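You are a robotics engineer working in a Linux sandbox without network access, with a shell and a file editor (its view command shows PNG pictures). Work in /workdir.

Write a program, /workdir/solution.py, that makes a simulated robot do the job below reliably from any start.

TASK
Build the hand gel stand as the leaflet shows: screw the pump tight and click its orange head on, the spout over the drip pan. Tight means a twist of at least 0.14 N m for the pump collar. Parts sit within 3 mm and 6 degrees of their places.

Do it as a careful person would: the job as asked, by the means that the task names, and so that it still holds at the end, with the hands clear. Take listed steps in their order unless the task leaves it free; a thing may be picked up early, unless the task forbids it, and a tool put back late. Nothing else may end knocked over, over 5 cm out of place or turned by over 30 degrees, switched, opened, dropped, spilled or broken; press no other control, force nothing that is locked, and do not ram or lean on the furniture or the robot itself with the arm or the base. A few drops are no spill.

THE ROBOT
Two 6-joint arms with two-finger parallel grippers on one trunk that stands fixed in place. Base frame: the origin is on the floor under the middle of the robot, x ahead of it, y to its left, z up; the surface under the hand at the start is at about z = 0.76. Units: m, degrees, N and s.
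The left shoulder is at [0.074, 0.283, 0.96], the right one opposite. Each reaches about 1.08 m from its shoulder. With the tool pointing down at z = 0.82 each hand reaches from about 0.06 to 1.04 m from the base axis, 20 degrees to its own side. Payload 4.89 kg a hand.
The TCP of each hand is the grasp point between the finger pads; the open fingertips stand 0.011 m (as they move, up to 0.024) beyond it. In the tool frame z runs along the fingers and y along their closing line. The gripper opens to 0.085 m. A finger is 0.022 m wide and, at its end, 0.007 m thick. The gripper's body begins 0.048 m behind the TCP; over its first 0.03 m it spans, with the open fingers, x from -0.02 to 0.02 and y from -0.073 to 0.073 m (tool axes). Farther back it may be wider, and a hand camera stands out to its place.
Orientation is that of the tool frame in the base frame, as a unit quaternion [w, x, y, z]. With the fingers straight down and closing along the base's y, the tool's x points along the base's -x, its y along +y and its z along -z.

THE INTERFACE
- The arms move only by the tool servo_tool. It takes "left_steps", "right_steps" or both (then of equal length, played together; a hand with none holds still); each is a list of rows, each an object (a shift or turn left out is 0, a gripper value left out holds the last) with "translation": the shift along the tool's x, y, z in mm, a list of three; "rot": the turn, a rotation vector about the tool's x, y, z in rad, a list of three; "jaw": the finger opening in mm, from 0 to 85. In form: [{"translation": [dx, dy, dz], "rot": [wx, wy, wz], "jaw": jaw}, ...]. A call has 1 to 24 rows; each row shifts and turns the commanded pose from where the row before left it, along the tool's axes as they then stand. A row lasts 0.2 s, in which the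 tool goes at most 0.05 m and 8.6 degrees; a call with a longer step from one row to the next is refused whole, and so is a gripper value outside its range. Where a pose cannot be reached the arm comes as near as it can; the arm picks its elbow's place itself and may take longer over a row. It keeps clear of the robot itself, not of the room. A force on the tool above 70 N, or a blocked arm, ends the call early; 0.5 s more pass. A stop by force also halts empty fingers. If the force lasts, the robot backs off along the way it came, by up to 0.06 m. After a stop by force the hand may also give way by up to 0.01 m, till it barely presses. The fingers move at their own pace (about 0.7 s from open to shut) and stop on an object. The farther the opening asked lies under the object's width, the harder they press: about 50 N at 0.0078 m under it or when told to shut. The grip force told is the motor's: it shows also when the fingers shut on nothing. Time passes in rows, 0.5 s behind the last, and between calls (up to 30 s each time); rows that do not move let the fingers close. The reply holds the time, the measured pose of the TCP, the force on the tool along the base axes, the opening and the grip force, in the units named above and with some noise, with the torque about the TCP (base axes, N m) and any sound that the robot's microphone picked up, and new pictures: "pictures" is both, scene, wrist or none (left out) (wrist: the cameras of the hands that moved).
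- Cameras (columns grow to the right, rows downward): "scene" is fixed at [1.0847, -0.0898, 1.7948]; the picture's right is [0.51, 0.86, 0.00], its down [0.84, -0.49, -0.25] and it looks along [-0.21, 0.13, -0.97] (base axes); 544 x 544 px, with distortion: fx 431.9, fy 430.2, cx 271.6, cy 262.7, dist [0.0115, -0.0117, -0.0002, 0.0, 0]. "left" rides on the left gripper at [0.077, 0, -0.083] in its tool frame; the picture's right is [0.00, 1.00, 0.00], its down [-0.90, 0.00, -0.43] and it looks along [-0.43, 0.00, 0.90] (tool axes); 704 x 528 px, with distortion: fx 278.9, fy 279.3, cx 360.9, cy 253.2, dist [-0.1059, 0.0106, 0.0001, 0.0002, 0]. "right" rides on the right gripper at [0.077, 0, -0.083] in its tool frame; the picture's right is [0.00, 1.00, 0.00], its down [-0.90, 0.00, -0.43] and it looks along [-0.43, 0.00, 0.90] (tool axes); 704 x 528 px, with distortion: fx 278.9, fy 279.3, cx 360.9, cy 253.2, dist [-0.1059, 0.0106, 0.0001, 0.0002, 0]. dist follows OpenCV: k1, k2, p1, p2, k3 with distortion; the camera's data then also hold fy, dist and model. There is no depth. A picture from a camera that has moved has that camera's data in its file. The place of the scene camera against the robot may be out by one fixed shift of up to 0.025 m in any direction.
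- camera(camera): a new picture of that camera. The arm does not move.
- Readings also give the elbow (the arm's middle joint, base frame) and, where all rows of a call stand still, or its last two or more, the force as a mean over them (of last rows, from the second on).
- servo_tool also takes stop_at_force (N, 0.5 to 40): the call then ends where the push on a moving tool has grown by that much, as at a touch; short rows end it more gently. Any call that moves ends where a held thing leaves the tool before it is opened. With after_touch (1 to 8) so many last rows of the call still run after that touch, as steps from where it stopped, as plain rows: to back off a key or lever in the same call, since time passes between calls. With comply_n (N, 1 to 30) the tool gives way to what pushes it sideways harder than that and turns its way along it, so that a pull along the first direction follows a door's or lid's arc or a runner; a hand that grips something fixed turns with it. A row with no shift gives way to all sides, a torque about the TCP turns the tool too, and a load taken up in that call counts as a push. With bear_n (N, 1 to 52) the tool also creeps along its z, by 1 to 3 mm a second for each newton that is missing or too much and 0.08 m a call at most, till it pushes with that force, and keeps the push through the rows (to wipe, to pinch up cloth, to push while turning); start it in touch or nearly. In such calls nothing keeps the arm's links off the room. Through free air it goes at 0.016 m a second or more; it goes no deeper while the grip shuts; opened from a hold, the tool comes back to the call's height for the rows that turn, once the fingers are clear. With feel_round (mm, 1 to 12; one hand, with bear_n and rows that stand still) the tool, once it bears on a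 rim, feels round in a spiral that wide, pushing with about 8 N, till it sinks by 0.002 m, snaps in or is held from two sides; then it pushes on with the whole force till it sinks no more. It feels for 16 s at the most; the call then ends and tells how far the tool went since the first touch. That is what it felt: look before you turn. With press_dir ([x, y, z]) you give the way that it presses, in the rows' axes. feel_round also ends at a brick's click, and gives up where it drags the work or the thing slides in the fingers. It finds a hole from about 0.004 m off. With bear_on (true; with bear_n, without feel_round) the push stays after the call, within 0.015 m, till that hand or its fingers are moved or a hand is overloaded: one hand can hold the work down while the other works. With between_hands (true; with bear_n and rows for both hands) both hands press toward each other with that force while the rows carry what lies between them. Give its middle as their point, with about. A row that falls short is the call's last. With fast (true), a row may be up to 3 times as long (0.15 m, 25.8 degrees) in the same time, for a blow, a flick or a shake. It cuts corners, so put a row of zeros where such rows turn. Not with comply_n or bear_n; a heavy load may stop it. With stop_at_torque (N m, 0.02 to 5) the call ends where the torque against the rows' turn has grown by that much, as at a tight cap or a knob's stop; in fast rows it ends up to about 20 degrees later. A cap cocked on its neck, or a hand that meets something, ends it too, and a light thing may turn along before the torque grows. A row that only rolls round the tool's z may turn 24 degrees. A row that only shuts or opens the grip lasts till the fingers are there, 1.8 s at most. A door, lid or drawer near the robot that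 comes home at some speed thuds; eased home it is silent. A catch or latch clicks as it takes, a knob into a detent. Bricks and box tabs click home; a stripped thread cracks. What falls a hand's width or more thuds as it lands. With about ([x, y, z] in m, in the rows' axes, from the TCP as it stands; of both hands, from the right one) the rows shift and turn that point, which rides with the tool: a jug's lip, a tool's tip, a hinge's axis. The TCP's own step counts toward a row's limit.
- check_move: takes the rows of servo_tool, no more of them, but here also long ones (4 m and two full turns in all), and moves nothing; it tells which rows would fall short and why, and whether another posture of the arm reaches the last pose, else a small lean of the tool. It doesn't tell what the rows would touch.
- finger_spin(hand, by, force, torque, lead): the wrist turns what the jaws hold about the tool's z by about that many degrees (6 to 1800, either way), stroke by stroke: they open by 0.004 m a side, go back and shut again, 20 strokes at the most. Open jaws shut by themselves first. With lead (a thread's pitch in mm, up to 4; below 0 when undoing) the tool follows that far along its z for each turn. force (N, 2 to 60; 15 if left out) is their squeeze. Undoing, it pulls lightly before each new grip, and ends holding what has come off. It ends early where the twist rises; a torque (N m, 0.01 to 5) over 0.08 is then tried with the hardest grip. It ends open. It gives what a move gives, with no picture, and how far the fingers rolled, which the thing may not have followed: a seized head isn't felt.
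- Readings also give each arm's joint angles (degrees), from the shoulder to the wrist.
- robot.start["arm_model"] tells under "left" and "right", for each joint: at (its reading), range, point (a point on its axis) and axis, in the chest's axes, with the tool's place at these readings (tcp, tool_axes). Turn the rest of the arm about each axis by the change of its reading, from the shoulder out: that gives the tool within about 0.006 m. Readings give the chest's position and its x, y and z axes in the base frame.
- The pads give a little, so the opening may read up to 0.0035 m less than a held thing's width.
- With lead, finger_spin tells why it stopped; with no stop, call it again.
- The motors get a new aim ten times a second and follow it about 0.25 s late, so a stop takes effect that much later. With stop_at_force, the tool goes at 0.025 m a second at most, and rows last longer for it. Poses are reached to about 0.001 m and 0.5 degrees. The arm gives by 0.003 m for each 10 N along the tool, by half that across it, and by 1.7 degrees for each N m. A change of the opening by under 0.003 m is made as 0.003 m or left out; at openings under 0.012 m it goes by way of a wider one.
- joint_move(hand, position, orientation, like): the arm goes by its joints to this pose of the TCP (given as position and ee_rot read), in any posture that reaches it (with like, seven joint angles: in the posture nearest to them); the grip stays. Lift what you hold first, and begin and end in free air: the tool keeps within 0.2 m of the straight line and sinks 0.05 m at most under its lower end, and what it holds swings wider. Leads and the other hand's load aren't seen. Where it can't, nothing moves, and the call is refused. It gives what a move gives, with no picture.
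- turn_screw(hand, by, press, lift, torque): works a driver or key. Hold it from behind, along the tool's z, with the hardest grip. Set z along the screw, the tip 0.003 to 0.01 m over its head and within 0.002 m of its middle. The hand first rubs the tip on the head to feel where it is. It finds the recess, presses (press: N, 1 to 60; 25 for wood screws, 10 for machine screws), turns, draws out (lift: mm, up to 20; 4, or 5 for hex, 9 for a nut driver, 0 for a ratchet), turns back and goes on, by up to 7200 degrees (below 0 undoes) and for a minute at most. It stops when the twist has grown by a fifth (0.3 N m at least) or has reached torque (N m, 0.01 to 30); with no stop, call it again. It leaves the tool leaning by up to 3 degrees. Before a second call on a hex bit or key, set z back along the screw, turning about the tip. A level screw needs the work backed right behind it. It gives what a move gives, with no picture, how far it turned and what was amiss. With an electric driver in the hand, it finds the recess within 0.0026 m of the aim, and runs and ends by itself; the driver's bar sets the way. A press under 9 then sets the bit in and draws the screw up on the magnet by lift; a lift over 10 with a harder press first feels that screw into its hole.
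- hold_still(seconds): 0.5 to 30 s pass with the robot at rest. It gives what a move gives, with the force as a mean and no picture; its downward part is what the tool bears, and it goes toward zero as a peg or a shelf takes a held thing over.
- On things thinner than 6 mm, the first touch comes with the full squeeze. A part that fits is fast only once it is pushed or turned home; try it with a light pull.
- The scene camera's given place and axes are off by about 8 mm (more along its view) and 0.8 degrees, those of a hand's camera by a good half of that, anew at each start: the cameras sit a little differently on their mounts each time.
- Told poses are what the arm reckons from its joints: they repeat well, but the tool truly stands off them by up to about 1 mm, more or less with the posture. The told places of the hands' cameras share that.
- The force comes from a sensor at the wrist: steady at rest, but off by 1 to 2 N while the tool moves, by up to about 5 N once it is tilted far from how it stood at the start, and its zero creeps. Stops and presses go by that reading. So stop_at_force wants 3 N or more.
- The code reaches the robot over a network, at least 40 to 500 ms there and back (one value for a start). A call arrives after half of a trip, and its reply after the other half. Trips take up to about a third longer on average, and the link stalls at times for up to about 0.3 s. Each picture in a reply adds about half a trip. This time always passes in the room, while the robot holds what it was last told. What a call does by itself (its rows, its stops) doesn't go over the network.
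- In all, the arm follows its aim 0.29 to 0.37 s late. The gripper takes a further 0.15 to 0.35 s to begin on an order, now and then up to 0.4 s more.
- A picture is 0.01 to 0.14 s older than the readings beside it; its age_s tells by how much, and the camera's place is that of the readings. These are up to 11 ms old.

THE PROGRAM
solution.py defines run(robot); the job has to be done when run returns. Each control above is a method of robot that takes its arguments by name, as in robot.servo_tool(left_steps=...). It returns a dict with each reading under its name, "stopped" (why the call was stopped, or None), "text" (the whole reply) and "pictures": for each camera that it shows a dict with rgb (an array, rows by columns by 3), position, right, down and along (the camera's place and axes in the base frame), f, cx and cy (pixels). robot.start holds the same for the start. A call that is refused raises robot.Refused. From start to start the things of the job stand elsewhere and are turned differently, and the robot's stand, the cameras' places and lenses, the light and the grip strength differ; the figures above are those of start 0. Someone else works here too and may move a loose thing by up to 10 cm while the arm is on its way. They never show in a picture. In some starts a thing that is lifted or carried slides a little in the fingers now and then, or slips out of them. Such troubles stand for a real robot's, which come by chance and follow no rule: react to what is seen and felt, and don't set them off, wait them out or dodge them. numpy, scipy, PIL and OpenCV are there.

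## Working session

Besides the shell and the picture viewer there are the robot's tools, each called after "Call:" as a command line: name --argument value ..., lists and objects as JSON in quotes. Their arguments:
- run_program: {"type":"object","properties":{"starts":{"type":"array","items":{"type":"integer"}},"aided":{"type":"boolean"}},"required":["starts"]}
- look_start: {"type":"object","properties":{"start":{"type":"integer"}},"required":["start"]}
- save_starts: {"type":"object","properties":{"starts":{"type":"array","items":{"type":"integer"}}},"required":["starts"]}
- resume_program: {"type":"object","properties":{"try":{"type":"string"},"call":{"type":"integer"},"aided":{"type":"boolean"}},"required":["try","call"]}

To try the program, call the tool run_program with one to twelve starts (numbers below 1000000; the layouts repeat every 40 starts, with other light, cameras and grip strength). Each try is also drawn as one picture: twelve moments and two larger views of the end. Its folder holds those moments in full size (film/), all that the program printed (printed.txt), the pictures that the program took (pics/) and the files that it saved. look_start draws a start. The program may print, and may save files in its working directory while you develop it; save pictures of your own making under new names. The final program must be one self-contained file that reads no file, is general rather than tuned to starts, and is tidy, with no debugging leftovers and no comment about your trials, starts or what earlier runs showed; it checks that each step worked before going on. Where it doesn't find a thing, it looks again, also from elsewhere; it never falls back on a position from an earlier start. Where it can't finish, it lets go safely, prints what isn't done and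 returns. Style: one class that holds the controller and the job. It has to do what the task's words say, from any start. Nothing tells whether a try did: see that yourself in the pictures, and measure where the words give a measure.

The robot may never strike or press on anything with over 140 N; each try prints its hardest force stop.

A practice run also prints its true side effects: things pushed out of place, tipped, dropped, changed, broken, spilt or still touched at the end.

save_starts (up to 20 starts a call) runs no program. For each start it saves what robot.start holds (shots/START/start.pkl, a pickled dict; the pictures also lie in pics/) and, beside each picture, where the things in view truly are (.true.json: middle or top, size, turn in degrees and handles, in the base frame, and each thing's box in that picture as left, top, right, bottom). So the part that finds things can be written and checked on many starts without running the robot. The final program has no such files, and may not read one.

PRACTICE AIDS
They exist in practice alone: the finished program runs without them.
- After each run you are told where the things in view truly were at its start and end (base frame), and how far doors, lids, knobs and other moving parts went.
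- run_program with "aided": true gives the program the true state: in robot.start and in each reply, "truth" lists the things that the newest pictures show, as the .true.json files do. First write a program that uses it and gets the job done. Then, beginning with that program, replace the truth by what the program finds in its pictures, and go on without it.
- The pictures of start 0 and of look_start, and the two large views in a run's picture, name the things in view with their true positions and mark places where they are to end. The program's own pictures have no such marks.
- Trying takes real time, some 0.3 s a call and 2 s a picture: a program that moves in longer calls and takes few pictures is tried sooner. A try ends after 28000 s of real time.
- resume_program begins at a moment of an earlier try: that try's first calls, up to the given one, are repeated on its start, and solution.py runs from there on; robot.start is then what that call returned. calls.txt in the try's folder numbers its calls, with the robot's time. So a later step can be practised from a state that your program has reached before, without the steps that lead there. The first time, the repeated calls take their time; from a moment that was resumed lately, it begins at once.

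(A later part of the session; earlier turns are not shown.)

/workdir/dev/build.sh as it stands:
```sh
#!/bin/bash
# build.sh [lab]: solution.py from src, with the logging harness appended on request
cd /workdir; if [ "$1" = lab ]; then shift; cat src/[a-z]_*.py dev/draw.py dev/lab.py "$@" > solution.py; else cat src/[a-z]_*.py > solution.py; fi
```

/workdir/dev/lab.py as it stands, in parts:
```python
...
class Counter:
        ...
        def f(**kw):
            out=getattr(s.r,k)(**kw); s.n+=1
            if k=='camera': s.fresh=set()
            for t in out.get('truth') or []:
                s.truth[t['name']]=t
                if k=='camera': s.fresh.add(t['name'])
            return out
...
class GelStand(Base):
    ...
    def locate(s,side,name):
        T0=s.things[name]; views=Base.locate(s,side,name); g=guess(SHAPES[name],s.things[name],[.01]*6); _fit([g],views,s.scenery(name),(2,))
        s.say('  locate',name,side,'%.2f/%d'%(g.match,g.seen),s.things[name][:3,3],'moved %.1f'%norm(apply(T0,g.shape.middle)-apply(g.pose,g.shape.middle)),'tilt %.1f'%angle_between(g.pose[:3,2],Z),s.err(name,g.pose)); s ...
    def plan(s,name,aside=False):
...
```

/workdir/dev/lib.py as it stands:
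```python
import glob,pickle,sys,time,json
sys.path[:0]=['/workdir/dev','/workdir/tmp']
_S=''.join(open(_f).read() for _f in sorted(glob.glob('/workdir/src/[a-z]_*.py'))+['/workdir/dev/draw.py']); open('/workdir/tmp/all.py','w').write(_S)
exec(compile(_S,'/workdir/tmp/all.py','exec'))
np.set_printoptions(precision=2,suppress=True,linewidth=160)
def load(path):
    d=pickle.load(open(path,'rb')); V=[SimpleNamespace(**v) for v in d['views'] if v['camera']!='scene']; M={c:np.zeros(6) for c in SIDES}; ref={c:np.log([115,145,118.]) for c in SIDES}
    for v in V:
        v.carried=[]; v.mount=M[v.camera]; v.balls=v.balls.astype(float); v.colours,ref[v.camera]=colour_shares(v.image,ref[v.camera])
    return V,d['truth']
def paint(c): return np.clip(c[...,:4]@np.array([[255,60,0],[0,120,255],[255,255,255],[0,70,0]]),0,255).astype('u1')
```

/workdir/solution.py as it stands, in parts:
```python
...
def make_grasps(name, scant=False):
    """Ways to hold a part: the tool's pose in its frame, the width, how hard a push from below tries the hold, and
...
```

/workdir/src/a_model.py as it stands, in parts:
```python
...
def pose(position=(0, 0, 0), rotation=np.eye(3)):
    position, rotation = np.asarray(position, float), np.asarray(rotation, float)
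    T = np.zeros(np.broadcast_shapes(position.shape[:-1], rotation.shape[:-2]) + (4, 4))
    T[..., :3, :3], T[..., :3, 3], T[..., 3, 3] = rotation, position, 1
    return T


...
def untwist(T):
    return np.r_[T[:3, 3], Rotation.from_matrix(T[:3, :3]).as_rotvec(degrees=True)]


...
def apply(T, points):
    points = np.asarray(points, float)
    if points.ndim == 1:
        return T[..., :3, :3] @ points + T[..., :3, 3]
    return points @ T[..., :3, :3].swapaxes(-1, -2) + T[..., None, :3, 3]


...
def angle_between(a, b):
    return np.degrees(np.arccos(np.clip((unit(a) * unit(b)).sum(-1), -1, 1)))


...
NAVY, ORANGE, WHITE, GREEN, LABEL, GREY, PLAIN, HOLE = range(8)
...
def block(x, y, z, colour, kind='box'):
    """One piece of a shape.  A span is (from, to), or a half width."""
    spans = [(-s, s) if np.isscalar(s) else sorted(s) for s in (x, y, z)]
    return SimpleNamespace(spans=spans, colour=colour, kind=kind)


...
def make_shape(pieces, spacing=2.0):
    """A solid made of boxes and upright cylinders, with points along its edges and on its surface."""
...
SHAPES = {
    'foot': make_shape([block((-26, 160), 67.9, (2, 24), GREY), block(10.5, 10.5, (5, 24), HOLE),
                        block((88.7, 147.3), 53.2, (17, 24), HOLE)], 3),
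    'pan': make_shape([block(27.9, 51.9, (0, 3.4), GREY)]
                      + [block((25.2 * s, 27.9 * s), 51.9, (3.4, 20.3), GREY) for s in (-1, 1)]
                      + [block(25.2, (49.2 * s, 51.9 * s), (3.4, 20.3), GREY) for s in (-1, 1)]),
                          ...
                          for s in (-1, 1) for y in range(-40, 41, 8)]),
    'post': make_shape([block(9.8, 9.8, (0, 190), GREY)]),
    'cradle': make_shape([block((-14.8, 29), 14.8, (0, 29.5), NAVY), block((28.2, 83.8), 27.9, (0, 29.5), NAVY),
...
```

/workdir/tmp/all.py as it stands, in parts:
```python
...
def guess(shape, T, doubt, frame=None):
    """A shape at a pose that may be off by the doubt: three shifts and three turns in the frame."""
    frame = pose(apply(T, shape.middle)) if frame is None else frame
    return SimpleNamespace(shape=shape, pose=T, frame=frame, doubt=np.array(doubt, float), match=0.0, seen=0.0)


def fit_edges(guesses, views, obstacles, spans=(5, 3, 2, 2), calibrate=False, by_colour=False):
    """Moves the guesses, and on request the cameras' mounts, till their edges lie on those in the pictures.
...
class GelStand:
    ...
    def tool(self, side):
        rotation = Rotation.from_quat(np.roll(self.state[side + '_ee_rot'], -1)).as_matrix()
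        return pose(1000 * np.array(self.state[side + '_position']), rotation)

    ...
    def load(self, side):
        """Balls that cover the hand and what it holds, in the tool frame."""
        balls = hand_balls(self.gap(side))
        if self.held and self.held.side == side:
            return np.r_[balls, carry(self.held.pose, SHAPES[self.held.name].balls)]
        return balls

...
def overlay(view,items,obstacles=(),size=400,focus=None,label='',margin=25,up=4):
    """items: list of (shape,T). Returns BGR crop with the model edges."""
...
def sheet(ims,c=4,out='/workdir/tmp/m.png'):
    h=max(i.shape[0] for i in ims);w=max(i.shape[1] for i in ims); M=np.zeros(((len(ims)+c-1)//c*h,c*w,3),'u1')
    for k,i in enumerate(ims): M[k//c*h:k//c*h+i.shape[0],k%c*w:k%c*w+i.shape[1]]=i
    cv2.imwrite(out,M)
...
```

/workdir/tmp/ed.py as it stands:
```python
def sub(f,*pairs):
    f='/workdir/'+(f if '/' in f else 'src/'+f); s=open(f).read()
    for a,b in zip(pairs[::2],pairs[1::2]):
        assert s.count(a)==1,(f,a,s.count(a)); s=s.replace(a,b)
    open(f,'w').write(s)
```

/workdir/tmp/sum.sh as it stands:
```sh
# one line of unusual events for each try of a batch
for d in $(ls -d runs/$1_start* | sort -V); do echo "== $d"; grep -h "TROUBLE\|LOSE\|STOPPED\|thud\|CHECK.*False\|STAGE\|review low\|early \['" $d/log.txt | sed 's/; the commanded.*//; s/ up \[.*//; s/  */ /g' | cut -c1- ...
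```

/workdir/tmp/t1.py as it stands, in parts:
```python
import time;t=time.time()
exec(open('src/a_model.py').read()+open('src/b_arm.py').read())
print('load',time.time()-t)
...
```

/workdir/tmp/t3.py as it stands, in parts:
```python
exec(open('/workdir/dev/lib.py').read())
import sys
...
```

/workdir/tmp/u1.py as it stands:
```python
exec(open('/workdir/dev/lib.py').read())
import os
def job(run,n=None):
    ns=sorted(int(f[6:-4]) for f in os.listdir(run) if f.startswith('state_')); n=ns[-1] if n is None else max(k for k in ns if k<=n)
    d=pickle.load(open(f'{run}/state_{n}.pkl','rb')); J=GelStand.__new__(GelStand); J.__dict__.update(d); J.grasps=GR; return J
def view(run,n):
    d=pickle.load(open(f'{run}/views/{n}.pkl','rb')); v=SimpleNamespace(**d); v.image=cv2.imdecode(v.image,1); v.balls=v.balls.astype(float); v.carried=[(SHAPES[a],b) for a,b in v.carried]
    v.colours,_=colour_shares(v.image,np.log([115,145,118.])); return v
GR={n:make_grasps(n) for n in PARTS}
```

```bash
cd /workdir && bash tmp/sum.sh 035 | grep "==\|pecks" | paste - - ; grep -h "lower post" runs/035*/log.txt | cut -c1-120
```

```text
== runs/035_start0	  pecks: sleeve x13
== runs/035_start2	  pecks: sleeve x2
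== runs/035_start5	  pecks: post x30
== runs/035_start8	  pecks: bottle x3
== runs/035_start9	  pecks: post x10
== runs/035_start10	  pecks:
== runs/035_start14	  pecks:
== runs/035_start17	  pecks:
== runs/035_start18	  pecks: bottle x14
== runs/035_start21	  pecks:
== runs/035_start25	  pecks: post x2
== runs/035_start39	  pecks: pump x6
[171 474]   lower post aside [0. 0.] h -0.4 off [-0.4  0.7] F [-0.1 -0.8  1. ] stop
[140 356]   lower post aside [0. 0.] h 0.1 off [-0.  -0.3] F [-1.1  0.7 -0.1] stop
[142 352]   lower post aside [0. 0.] h -0.6 off [0.5 0.3] F [0.8 0.8 0.8] stop
[175 446]   lower post aside [0. 0.] h -1.2 off [-0.1 -1.2] F [-0.3 -0.6  0.5] stop
[203 555]   lower post aside [0. 0.] h -0.3 off [0.4 0.8] F [0.7 0.2 0.7] stop
[150 368]   lower post aside [0. 0.] h -0.7 off [-0.7 -0.4] F [-0.1 -0.7  1.1] stop
[242 704]   lower post aside [0. 0.] h 2.4 off [-0.4  0.1] F [0.8 0.3 1.2] stop
[279 791]   lower post aside [0. 0.] h -0.2 off [-0.6  0.3] F [-0.1  0.1  0.9] stop
[143 352]   lower post aside [0. 0.] h -0.7 off [-0.1  1.1] F [0.  0.1 0.9] stop
[150 395]   lower post aside [0. 0.] h 2.3 off [ 0.8 -0.3] F [ 0.2 -0.3  0.1] stop
[186 477]   lower post aside [0. 0.] h 4.7 off [ 0.6 -0.3] F [0.5 0.  0.2] stop
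[190 485]   lower post aside [ 1.1 -0. ] h 8.1 off [ 2.5 -0.2] F [-1.3  0.6 -0.6] stop
[195 498]   lower post aside [0.  1.1] h 4.8 off [0.9 0.8] F [-0.2  0.1  0.7] stop
[199 505]   lower post aside [-0.  -1.1] h 4.9 off [ 0.7 -0.5] F [-0.9  1.2 -0.1] stop
[203 512]   lower post aside [-1.1  0. ] h 4.8 off [-0.7 -0. ] F [0.2 0.  0. ] stop
[208 521]   lower post aside [1.1 1.1] h 8.2 off [2.8 0.7] F [-1.  -0.3  0.5] stop
[212 532]   lower post aside [ 1.1 -1.1] h 9.5 off [ 3.1 -0.6] F [-1.9  0.2  9.1] stop
[218 547]   lower post aside [-1.1  1.1] h 4.6 off [-1.7  1.7] F [0.  0.4 0.2] stop
[222 554]   lower post aside [-1.1 -1.1] h 4.8 off [-2.4  0.2] F [ 1.   0.1 -0.5] stop
[226 561]   lower post aside [ 2.2 -0. ] h 9.8 off [ 3.6 -0.2] F [-2.5  0.  -0.7] stop
[231 571]   lower post aside [0.  2.2] h 23.3 off [-0.8  2.6] F [-0.7  0.1  0.2] stop
[235 578]   lower post aside [-0.  -2.2] h 23.2 off [-1.9 -0.9] F [0.1 0.2 0.1] stop
[239 585]   lower post aside [-2.2  0. ] h 23.2 off [-3.4  1.1] F [ 0.2  0.1 -0.8] stop
[269 655]   lower post aside [0. 0.] h 19.7 off [-0.5 -0.3] F [0.3 0.1 0.3] stop
[274 664]   lower post aside [ 1.1 -0. ] h 19.7 off [-0.2 -0.3] F [ 0.3  0.7 -1.1] stop
[278 672]   lower post aside [0.  1.1] h 19.6 off [-1.6  1.3] F [ 0.7 -0.1 -0.7] stop
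[282 680]   lower post aside [-0.  -1.1] h 19.7 off [-1.2 -0.6] F [ 0.3 -0.5 -0.8] stop
[287 690]   lower post aside [-1.1  0. ] h 19.7 off [-1.7  0.5] F [-0.1  0.6 -0.4] stop
[292 700]   lower post aside [1.1 1.1] h 19.7 off [-0.   0.8] F [ 0.1  0.2 -0.3] stop
[297 709]   lower post aside [ 1.1 -1.1] h 19.5 off [ 0.5 -0.6] F [ 0.   0.3 -0.7] stop
[300 716]   lower post aside [-1.1  1.1] h 19.8 off [-2.7  0.8] F [-0.2 -0.8 -0.7] stop
[304 724]   lower post aside [-1.1 -1.1] h 19.6 off [-2.4 -1.2] F [-0.1  0.2 -0.8] stop
[307 730]   lower post aside [ 2.2 -0. ] h 19.7 off [1.6 0.5] F [ 0.  -0.1 -0.4] stop
[310 737]   lower post aside [0.  2.2] h 20.0 off [-0.8  1.9] F [-0.1 -0.5 -0.5] stop
[314 745]   lower post aside [-0.  -2.2] h 19.7 off [-1.  -1.9] F [-0.6  0.1 -0.7] stop
[318 753]   lower post aside [-2.2  0. ] h 19.9 off [-3.1 -0. ] F [-0.1  0.4 -0.6] stop
[348 820]   lower post aside [0. 0.] h 18.7 off [ 0.1 -1.1] F [ 0.3 -0.1 -1.4] stop
[352 828]   lower post aside [ 1.1 -0. ] h 18.9 off [ 0.6 -1.6] F [-0.3 -0.4 -1.6] stop
[358 842]   lower post aside [0.  1.1] h 2.2 off [ 0.5 -0.6] F [-0.3 -1.3  0.2] stop
[139 344]   lower post aside [0. 0.] h 0.9 off [-0.7  0.8] F [-0.4  0.1  0.1] stop
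[145 377]   lower post aside [0. 0.] h 20.0 off [ 0.  -0.5] F [ 1.   0.6 -0.4] stop
[149 385]   lower post aside [1.1 0. ] h 20.0 off [ 1.6 -0.6] F [ 0.8  0.3 -0.3] stop
[153 392]   lower post aside [-0.   1.1] h 20.1 off [-0.1  1.1] F [1.1 0.3 0.2] stop
[157 400]   lower post aside [ 0.  -1.1] h 20.2 off [-0.4 -0.6] F [0.9 0.  0.2] stop
[161 408]   lower post aside [-1.1 -0. ] h 20.1 off [-1.  0.] F [-0.1  0.2  0.1] stop
[165 415]   lower post aside [1.1 1.1] h 19.9 off [1.6 0.7] F [ 0.2  0.1 -0.2] stop
[169 423]   lower post aside [ 1.1 -1.1] h 20.3 off [ 1.2 -0.4] F [ 0.   0.2 -0.1] stop
[174 432]   lower post aside [-1.1  1.1] h 20.0 off [-1.1  0.8] F [ 0.5 -0.8 -0.6] stop
[178 440]   lower post aside [-1.1 -1.1] h 20.1 off [-1.3 -1.3] F [-0.1  0.3  0.4] stop
[184 454]   lower post aside [2.2 0. ] h 1.5 off [2.3 0.5] F [ 1.  -0.2  1. ] stop
```

```bash
cd /workdir && cat > tmp/v1.py <<'EOF'
exec(open('/workdir/tmp/u1.py').read())
data=[]
for run in sorted(glob.glob('runs/035_start*')):
    ns=sorted(int(f[:-4]) for f in os.listdir(run+'/views')); got=[]
    for n in ns:
        d=pickle.load(open(f'{run}/views/{n}.pkl','rb'))
        if d['held'] and d['held']['name']=='post': got.append(n)
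        if len(got)==3: break
    if got: data.append((run,[view(run,n) for n in got],got))
ims=[]
for run,V,ns in data[:6]:
    for v,n in list(zip(V,ns))[::2]:
        v.carried=[]; ims.append(overlay(v,[(SHAPES['post'],v.tool@V[0].held['pose'])],[],label=run[-7:]+' %d'%n,size=360))
sheet(ims,4,'tmp/m.png')
for h in (9.8,9.6,9.4,9.2):
    S=make_shape([block(h,h,(0,190),GREY)]); rows=[]
    for run,V,ns in data:
        G=V[0].held['pose']
        for k,v in enumerate(V):
            v.carried=[]; ob=[(SHAPES[n],T) for n,T in v.things.items()]; r=[]
            for doubt,spans in (((.5,.5,.5,1,3,1),(4,3,2,2)),((3,.5,3,1,8,1),(16,10,6,3,2,2))):
                g=guess(S,v.tool@G,doubt,v.tool); fit_edges([g],[v],ob,spans); r+=[g.match*100,*untwist(inv(v.tool)@g.pose@inv(G))[[0,2,4]]]
            rows.append(r)
    rows=np.array(rows).reshape(-1,3,8); print(h); print(np.median(rows,0))
EOF
python tmp/v1.py
```

```text
9.8
[[70.47 -0.2  -0.05  0.34 85.34 -1.49  2.32  1.93]
 [65.81 -0.05 -0.01  0.11 81.41 -0.21  2.27  0.38]
 [68.33 -0.06 -0.02  0.01 88.09 -0.71  2.05  0.19]]
9.6
[[70.27  0.1   0.06  0.18 84.17 -0.67  1.88  1.56]
 [65.8   0.1   0.06  0.34 80.92  0.6   1.9   0.16]
 [70.9   0.11  0.05 -0.01 84.86  0.24  1.65 -0.06]]
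9.4
[[67.71  0.2   0.09  0.07 81.91  0.18  1.63  1.91]
 [66.34  0.15  0.08  0.24 77.51  0.84  1.52 -0.08]
 [73.23  0.26  0.13  0.02 80.84  0.77  1.45 -0.06]]
9.2
[[64.87  0.22  0.11  0.36 81.03  1.14  1.26  1.62]
 [67.07  0.28  0.14  0.21 75.16  1.63  1.26 -0.21]
 [71.88  0.22  0.11  0.23 81.23  1.51  1.1  -0.25]]
```

View /workdir/tmp/m.png

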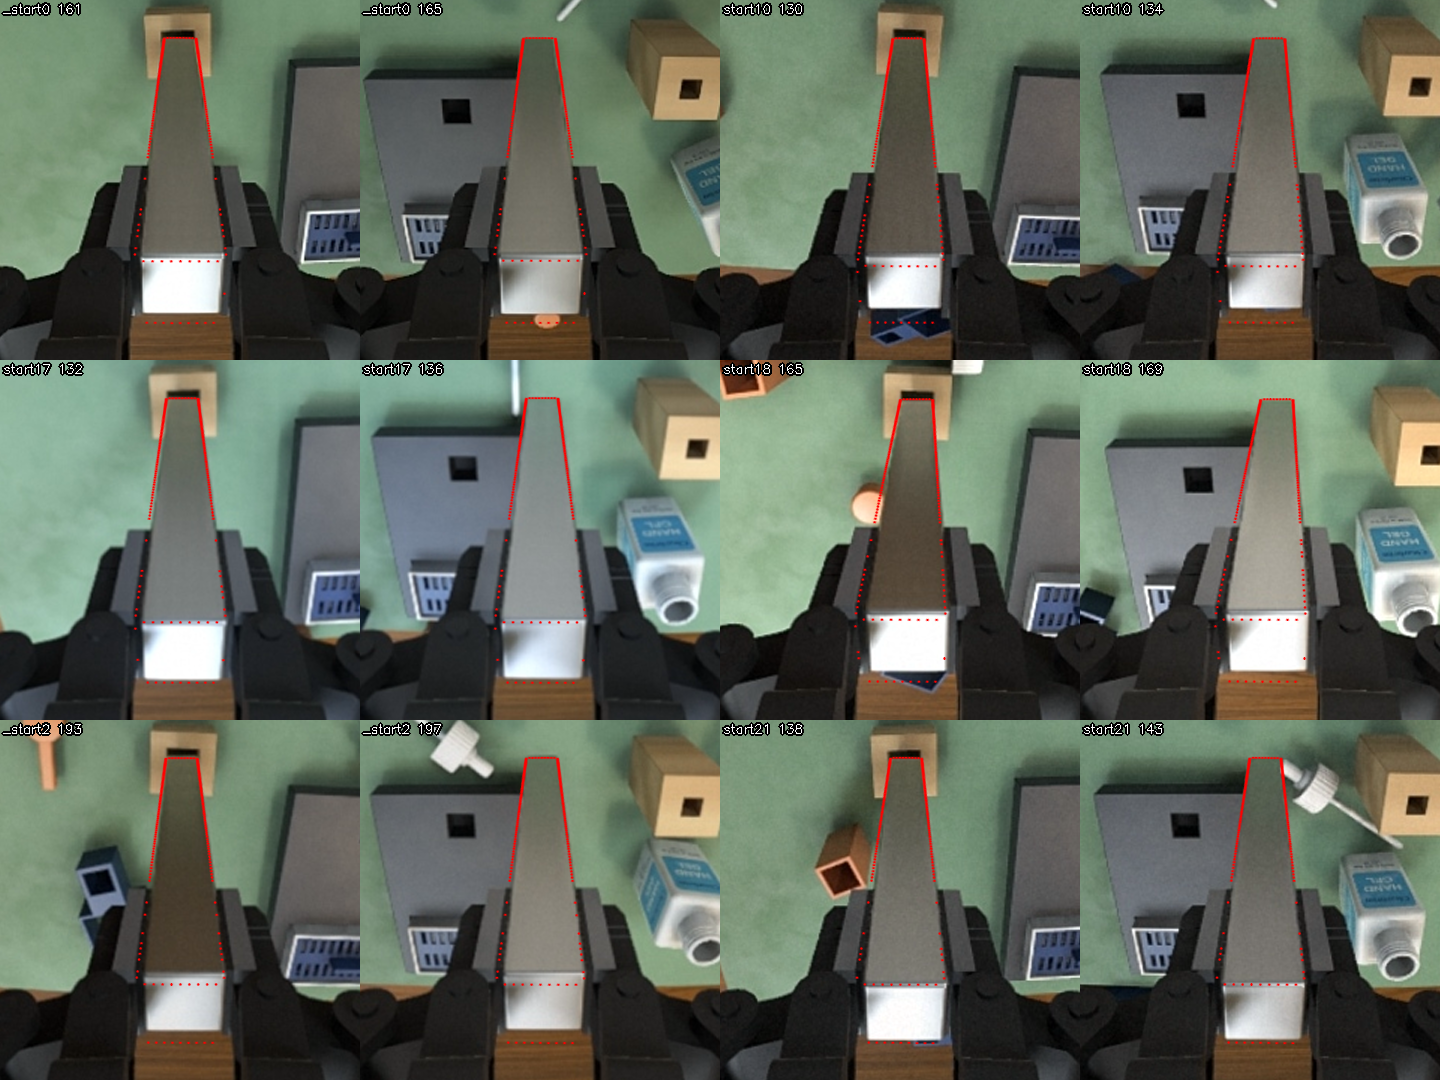

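```bash
cd /workdir && python - <<'EOF'
import re,glob,numpy as np,json
np.set_printoptions(precision=1,suppress=True,linewidth=200)
for f in sorted(glob.glob('runs/035_start*/log.txt')):
    out=[];prev=''; side=''
    for l in open(f):
        if '  leg ' in l: side=l.split()[4][0]
        if '  hold ' in l and '  leg ' in prev:
            name=l.split()[3]; m=re.findall(r'\| (\S+)/\d+ \[([^\]]*)\]',l)
            v=np.array(m[1][1].split(),float); out.append('%s%s %.1f,%.1f'%(name[:2],side.upper(),v[0],v[2]))
        prev=l
    print(f[9:-8],' | '.join(out[:12]))
t=json.load(open('shots/0/pics/000_scene.true.json')) if glob.glob('shots/0/pics/000_scene.true.json') else None
print([x for x in (t if isinstance(t,list) else t.get('things',t)) if 'post' in str(x)[:60]])
EOF
```

```text
start0 paR 0.6,-1.2 | paR -0.0,-0.3 | grR 0.1,0.3 | poR -2.3,2.3 | crR 0.4,-0.1 | crR 0.8,-0.5 | slR -1.1,-0.1
start10 paR -0.1,-0.2 | grR 0.1,-0.7 | poR -1.5,3.1 | crR -1.0,-0.0 | slR -0.1,0.1 | boR -1.5,-0.1
start14 
start17 paR 0.4,-0.2 | grR -0.0,0.1 | poR -2.3,1.2 | crR -0.0,-0.3 | slR 4.6,-2.5 | boR -0.5,-0.1 | riL -0.5,0.4 | riL -0.5,0.1 | riL -1.0,0.2 | puL -0.8,0.5 | puL -0.5,0.1 | heR -0.3,0.1
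start18 heR -0.5,0.4 | paR 3.4,0.3 | paR 0.2,0.2 | grR 0.1,0.2 | poR -2.7,3.1 | crR 0.1,-0.2 | slR -1.5,1.5 | boR -0.2,0.5 | boR -0.6,0.7 | riL -0.4,0.5 | puL -1.0,0.3 | puL -1.6,0.6
start2 heR -0.5,-1.2 | paR -0.0,-0.0 | grR 0.5,-0.3 | poR -1.7,2.7 | crR -0.5,-0.7 | slR 0.0,-0.4 | boR 0.1,-0.4 | riL -0.0,0.2 | puL -0.3,-0.3 | puL -1.4,0.8 | heL -1.2,-0.7 | siL -0.2,-0.6
start21 paR 0.3,0.2 | grR -0.4,3.1 | poR -2.2,1.1 | crR -1.0,-0.2 | slR -1.0,0.6 | boR -0.3,0.0 | riR -0.1,0.4 | riR -0.4,0.6 | puR -1.0,1.7 | puR -1.1,1.5 | heR 0.1,0.0 | heR -0.4,0.6
start25 paR 0.1,-0.2 | grR 0.3,-0.2 | grR 0.3,-0.0 | grR 0.1,-0.5 | poR -0.5,2.3 | poR -2.2,4.0
start39 paR -0.0,0.3 | grR 0.1,-0.7 | poR -1.0,3.1 | crR 0.1,-0.4 | crR -0.0,-0.4 | slR 0.1,-0.5 | boR -0.3,-0.2 | boR -2.0,1.1 | riL -0.7,0.2 | puL -0.7,0.4 | puL -0.4,-0.5 | heL -1.8,1.0
start5 paR 0.1,0.2 | grR -0.2,-0.2 | poR -0.0,0.9 | poR 2.5,0.9 | poR -0.1,1.0 | poR -1.8,2.0 | crR -0.9,0.8 | slL 0.4,-0.4 | boL -0.8,0.1 | riL -0.5,0.3 | puL -0.2,-1.6 | puL -0.3,-0.0
start8 paR -0.1,-0.0 | grR 0.6,-1.0 | poR -1.3,2.3 | crR -0.2,0.2 | crR 0.2,-0.2 | slR -1.5,-0.0 | boR -0.1,-0.2 | riR -0.0,-1.2 | riR 0.3,-0.6 | puR -0.4,0.9 | puR -0.2,0.1 | heR -1.8,1.9
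start9 paR 0.0,0.2 | grL -0.2,-0.5 | poL 0.7,0.8 | crL -0.1,-0.7 | slL -1.6,0.2 | boR -0.8,0.5 | riR -0.0,-0.3 | puR -0.7,0.3 | puR -0.5,0.9 | heR -0.6,0.1 | siR 0.2,-0.7
[{'name': 'square post', 'centre': [0.695, -0.08, 0.866], 'size': [0.02, 0.02, 0.19], 'yaw': 90.0, 'tilt': 0, 'foot_top_z': [0.771, 0.961], 'box': [172, 195, 198, 231]}]
```

```bash
cd /workdir && cat > tmp/v1.py <<'EOF'
exec(open('/workdir/tmp/u1.py').read())
data=[]
for run in sorted(glob.glob('runs/035_start*')):
    ns=sorted(int(f[:-4]) for f in os.listdir(run+'/views')); got=[]
    for n in ns:
        d=pickle.load(open(f'{run}/views/{n}.pkl','rb'))
        if d['held'] and d['held']['name']=='post': got.append(n)
        if len(got)==3: break
    if got: data.append((run,[view(run,n) for n in got],got,[view(run,n) for n in ns[ns.index(got[0])-3:ns.index(got[0])]]))
for run,V,ns,P in data:
    T=V[0].tool@V[0].held['pose']; tr=V[0].truth.get('square post'); dz=min(T[2,3],(T@pose(190*Z))[2,3])-45-770.5
    V[0].G=inv(V[0].tool)@pose(-dz*Z)@T
    print(run,'dz %.1f'%dz,tr and (apply(T,95*Z)-1000*np.array(tr['centre']),tr['tilt']),'tilt %.1f'%angle_between(T[:3,2],Z))
for h,e in ((10,0),(9.8,0),(9.6,0),(10,.5),(9.8,.5),(9.6,.5),(9.8,1)):
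    S=make_shape([block(h,h,(e,190-e),GREY)]); rows=[]; loc=[]
    for run,V,ns,P in data:
        G=V[0].G
        for k,v in enumerate(V):
            v.carried=[]; ob=[(SHAPES[n],T) for n,T in v.things.items()]; r=[]
            for doubt,spans in (((.5,.5,.5,1,3,1),(4,3,2,2)),((3,.5,3,1,8,1),(16,10,6,3,2,2))):
                g=guess(S,v.tool@G,doubt,v.tool); fit_edges([g],[v],ob,spans); r+=[g.match*100,*untwist(inv(v.tool)@g.pose@inv(G))[[0,2,4]]]
            rows.append(r)
        T=pose(-45*Z)@V[0].tool@G; g=guess(S,T,(3,3,3,5,5,5)); fit_edges([g],P,ob,(3,2,2)); loc.append([g.match*100,*(apply(g.pose,95*Z)-apply(T,95*Z))])
    rows=np.array(rows).reshape(-1,3,8); print(h,e,'locate',np.median(loc,0)); print(np.median(rows,0))
EOF
python tmp/v1.py
```

```text
runs/035_start0 dz 3.7 (array([-0.6 , -0.  ,  3.17]), 0) tilt 0.1
runs/035_start10 dz 5.4 (array([-1.39,  0.36,  4.94]), 0) tilt 0.3
runs/035_start17 dz 1.8 (array([ 0.48, -0.85,  1.33]), 0) tilt 0.1
runs/035_start18 dz 3.8 (array([-1.91,  0.83,  3.31]), 0) tilt 0.4
runs/035_start2 dz 4.0 (array([-0.67, -0.14,  3.53]), 0) tilt 0.3
runs/035_start21 dz 1.6 (array([0.42, 0.68, 1.05]), 0) tilt 0.6
runs/035_start25 dz 4.0 (array([-0.67,  0.58,  4.48]), 0) tilt 0.3
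runs/035_start39 dz 3.5 (array([0.5 , 0.5 , 2.99]), 0) tilt 0.4
runs/035_start5 dz 1.7 (array([-1.07, -0.12,  1.21]), 0) tilt 0.3
runs/035_start8 dz 3.3 (array([-0.26, -0.1 ,  2.76]), 0) tilt 0.2
runs/035_start9 dz 2.1 (array([-0.45, -0.86,  1.61]), 0) tilt 0.5
10 0 locate [77.9   0.03 -0.07  3.  ]
[[77.09 -0.47 -0.21  0.24 82.47 -3.7   0.81  2.6 ]
 [70.6  -0.35 -0.14  0.01 80.37 -1.9   0.55  0.6 ]
 [74.06 -0.46 -0.19  0.03 84.22 -2.37  0.5   0.65]]
9.8 0 locate [81.67  0.1  -0.02  1.77]
[[76.74 -0.23 -0.1   0.04 84.48 -2.62  0.43  2.44]
 [73.47 -0.27 -0.16  0.02 81.5  -1.12  0.21  0.39]
 [73.65 -0.2  -0.08 -0.08 88.65 -1.79  0.21  0.2 ]]
9.6 0 locate [81.31  0.04  0.09  0.09]
[[76.63 -0.19 -0.09 -0.07 83.92 -1.78  0.07  2.2 ]
 [73.69 -0.12 -0.06 -0.18 80.89 -0.3  -0.11  0.17]
 [75.83 -0.28 -0.12 -0.09 87.92 -0.56 -0.16 -0.05]]
10 0.5 locate [76.41  0.12 -0.05  3.31]
[[71.15 -0.43 -0.18  0.24 82.   -3.78  0.54  2.69]
 [72.16 -0.48 -0.25  0.04 79.16 -1.98  0.29  0.43]
 [72.9  -0.55 -0.24  0.06 84.59 -2.44  0.24  0.72]]
9.8 0.5 locate [78.87  0.16 -0.06  2.06]
[[77.01 -0.25 -0.12  0.09 83.65 -2.84  0.16  2.52]
 [73.03 -0.25 -0.11 -0.08 81.3  -1.19 -0.04  0.45]
 [73.65 -0.3  -0.13 -0.09 88.46 -1.53 -0.11  0.27]]
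9.6 0.5 locate [79.95  0.17  0.03  0.46]
[[76.59 -0.27 -0.14 -0.05 84.67 -1.85 -0.22  1.78]
 [74.58 -0.23 -0.11  0.09 81.47 -0.36 -0.36  0.23]
 [74.65 -0.36 -0.2  -0.02 88.31 -0.64 -0.41  0.02]]
9.8 1 locate [78.92  0.2  -0.04  2.59]
[[69.81 -0.18 -0.09  0.11 83.54 -2.88 -0.21  2.53]
 [70.67 -0.28 -0.15 -0.03 80.96 -1.25 -0.29  0.51]
 [68.79 -0.31 -0.14  0.04 84.   -1.61 -0.37  0.55]]
```

```bash
cd /workdir && python - <<'EOF'
exec(open('/workdir/tmp/ed.py').read())
sub('a_model.py',"block(9.8, 9.8, (0, 190), GREY)","block(9.6, 9.6, (0, 190), GREY)")
exec(open('/workdir/dev/lib.py').read())
print(len(make_grasps('post')))
EOF
dev/build.sh lab; python -m pyflakes solution.py 2>/dev/null | head
```

```text
140
```

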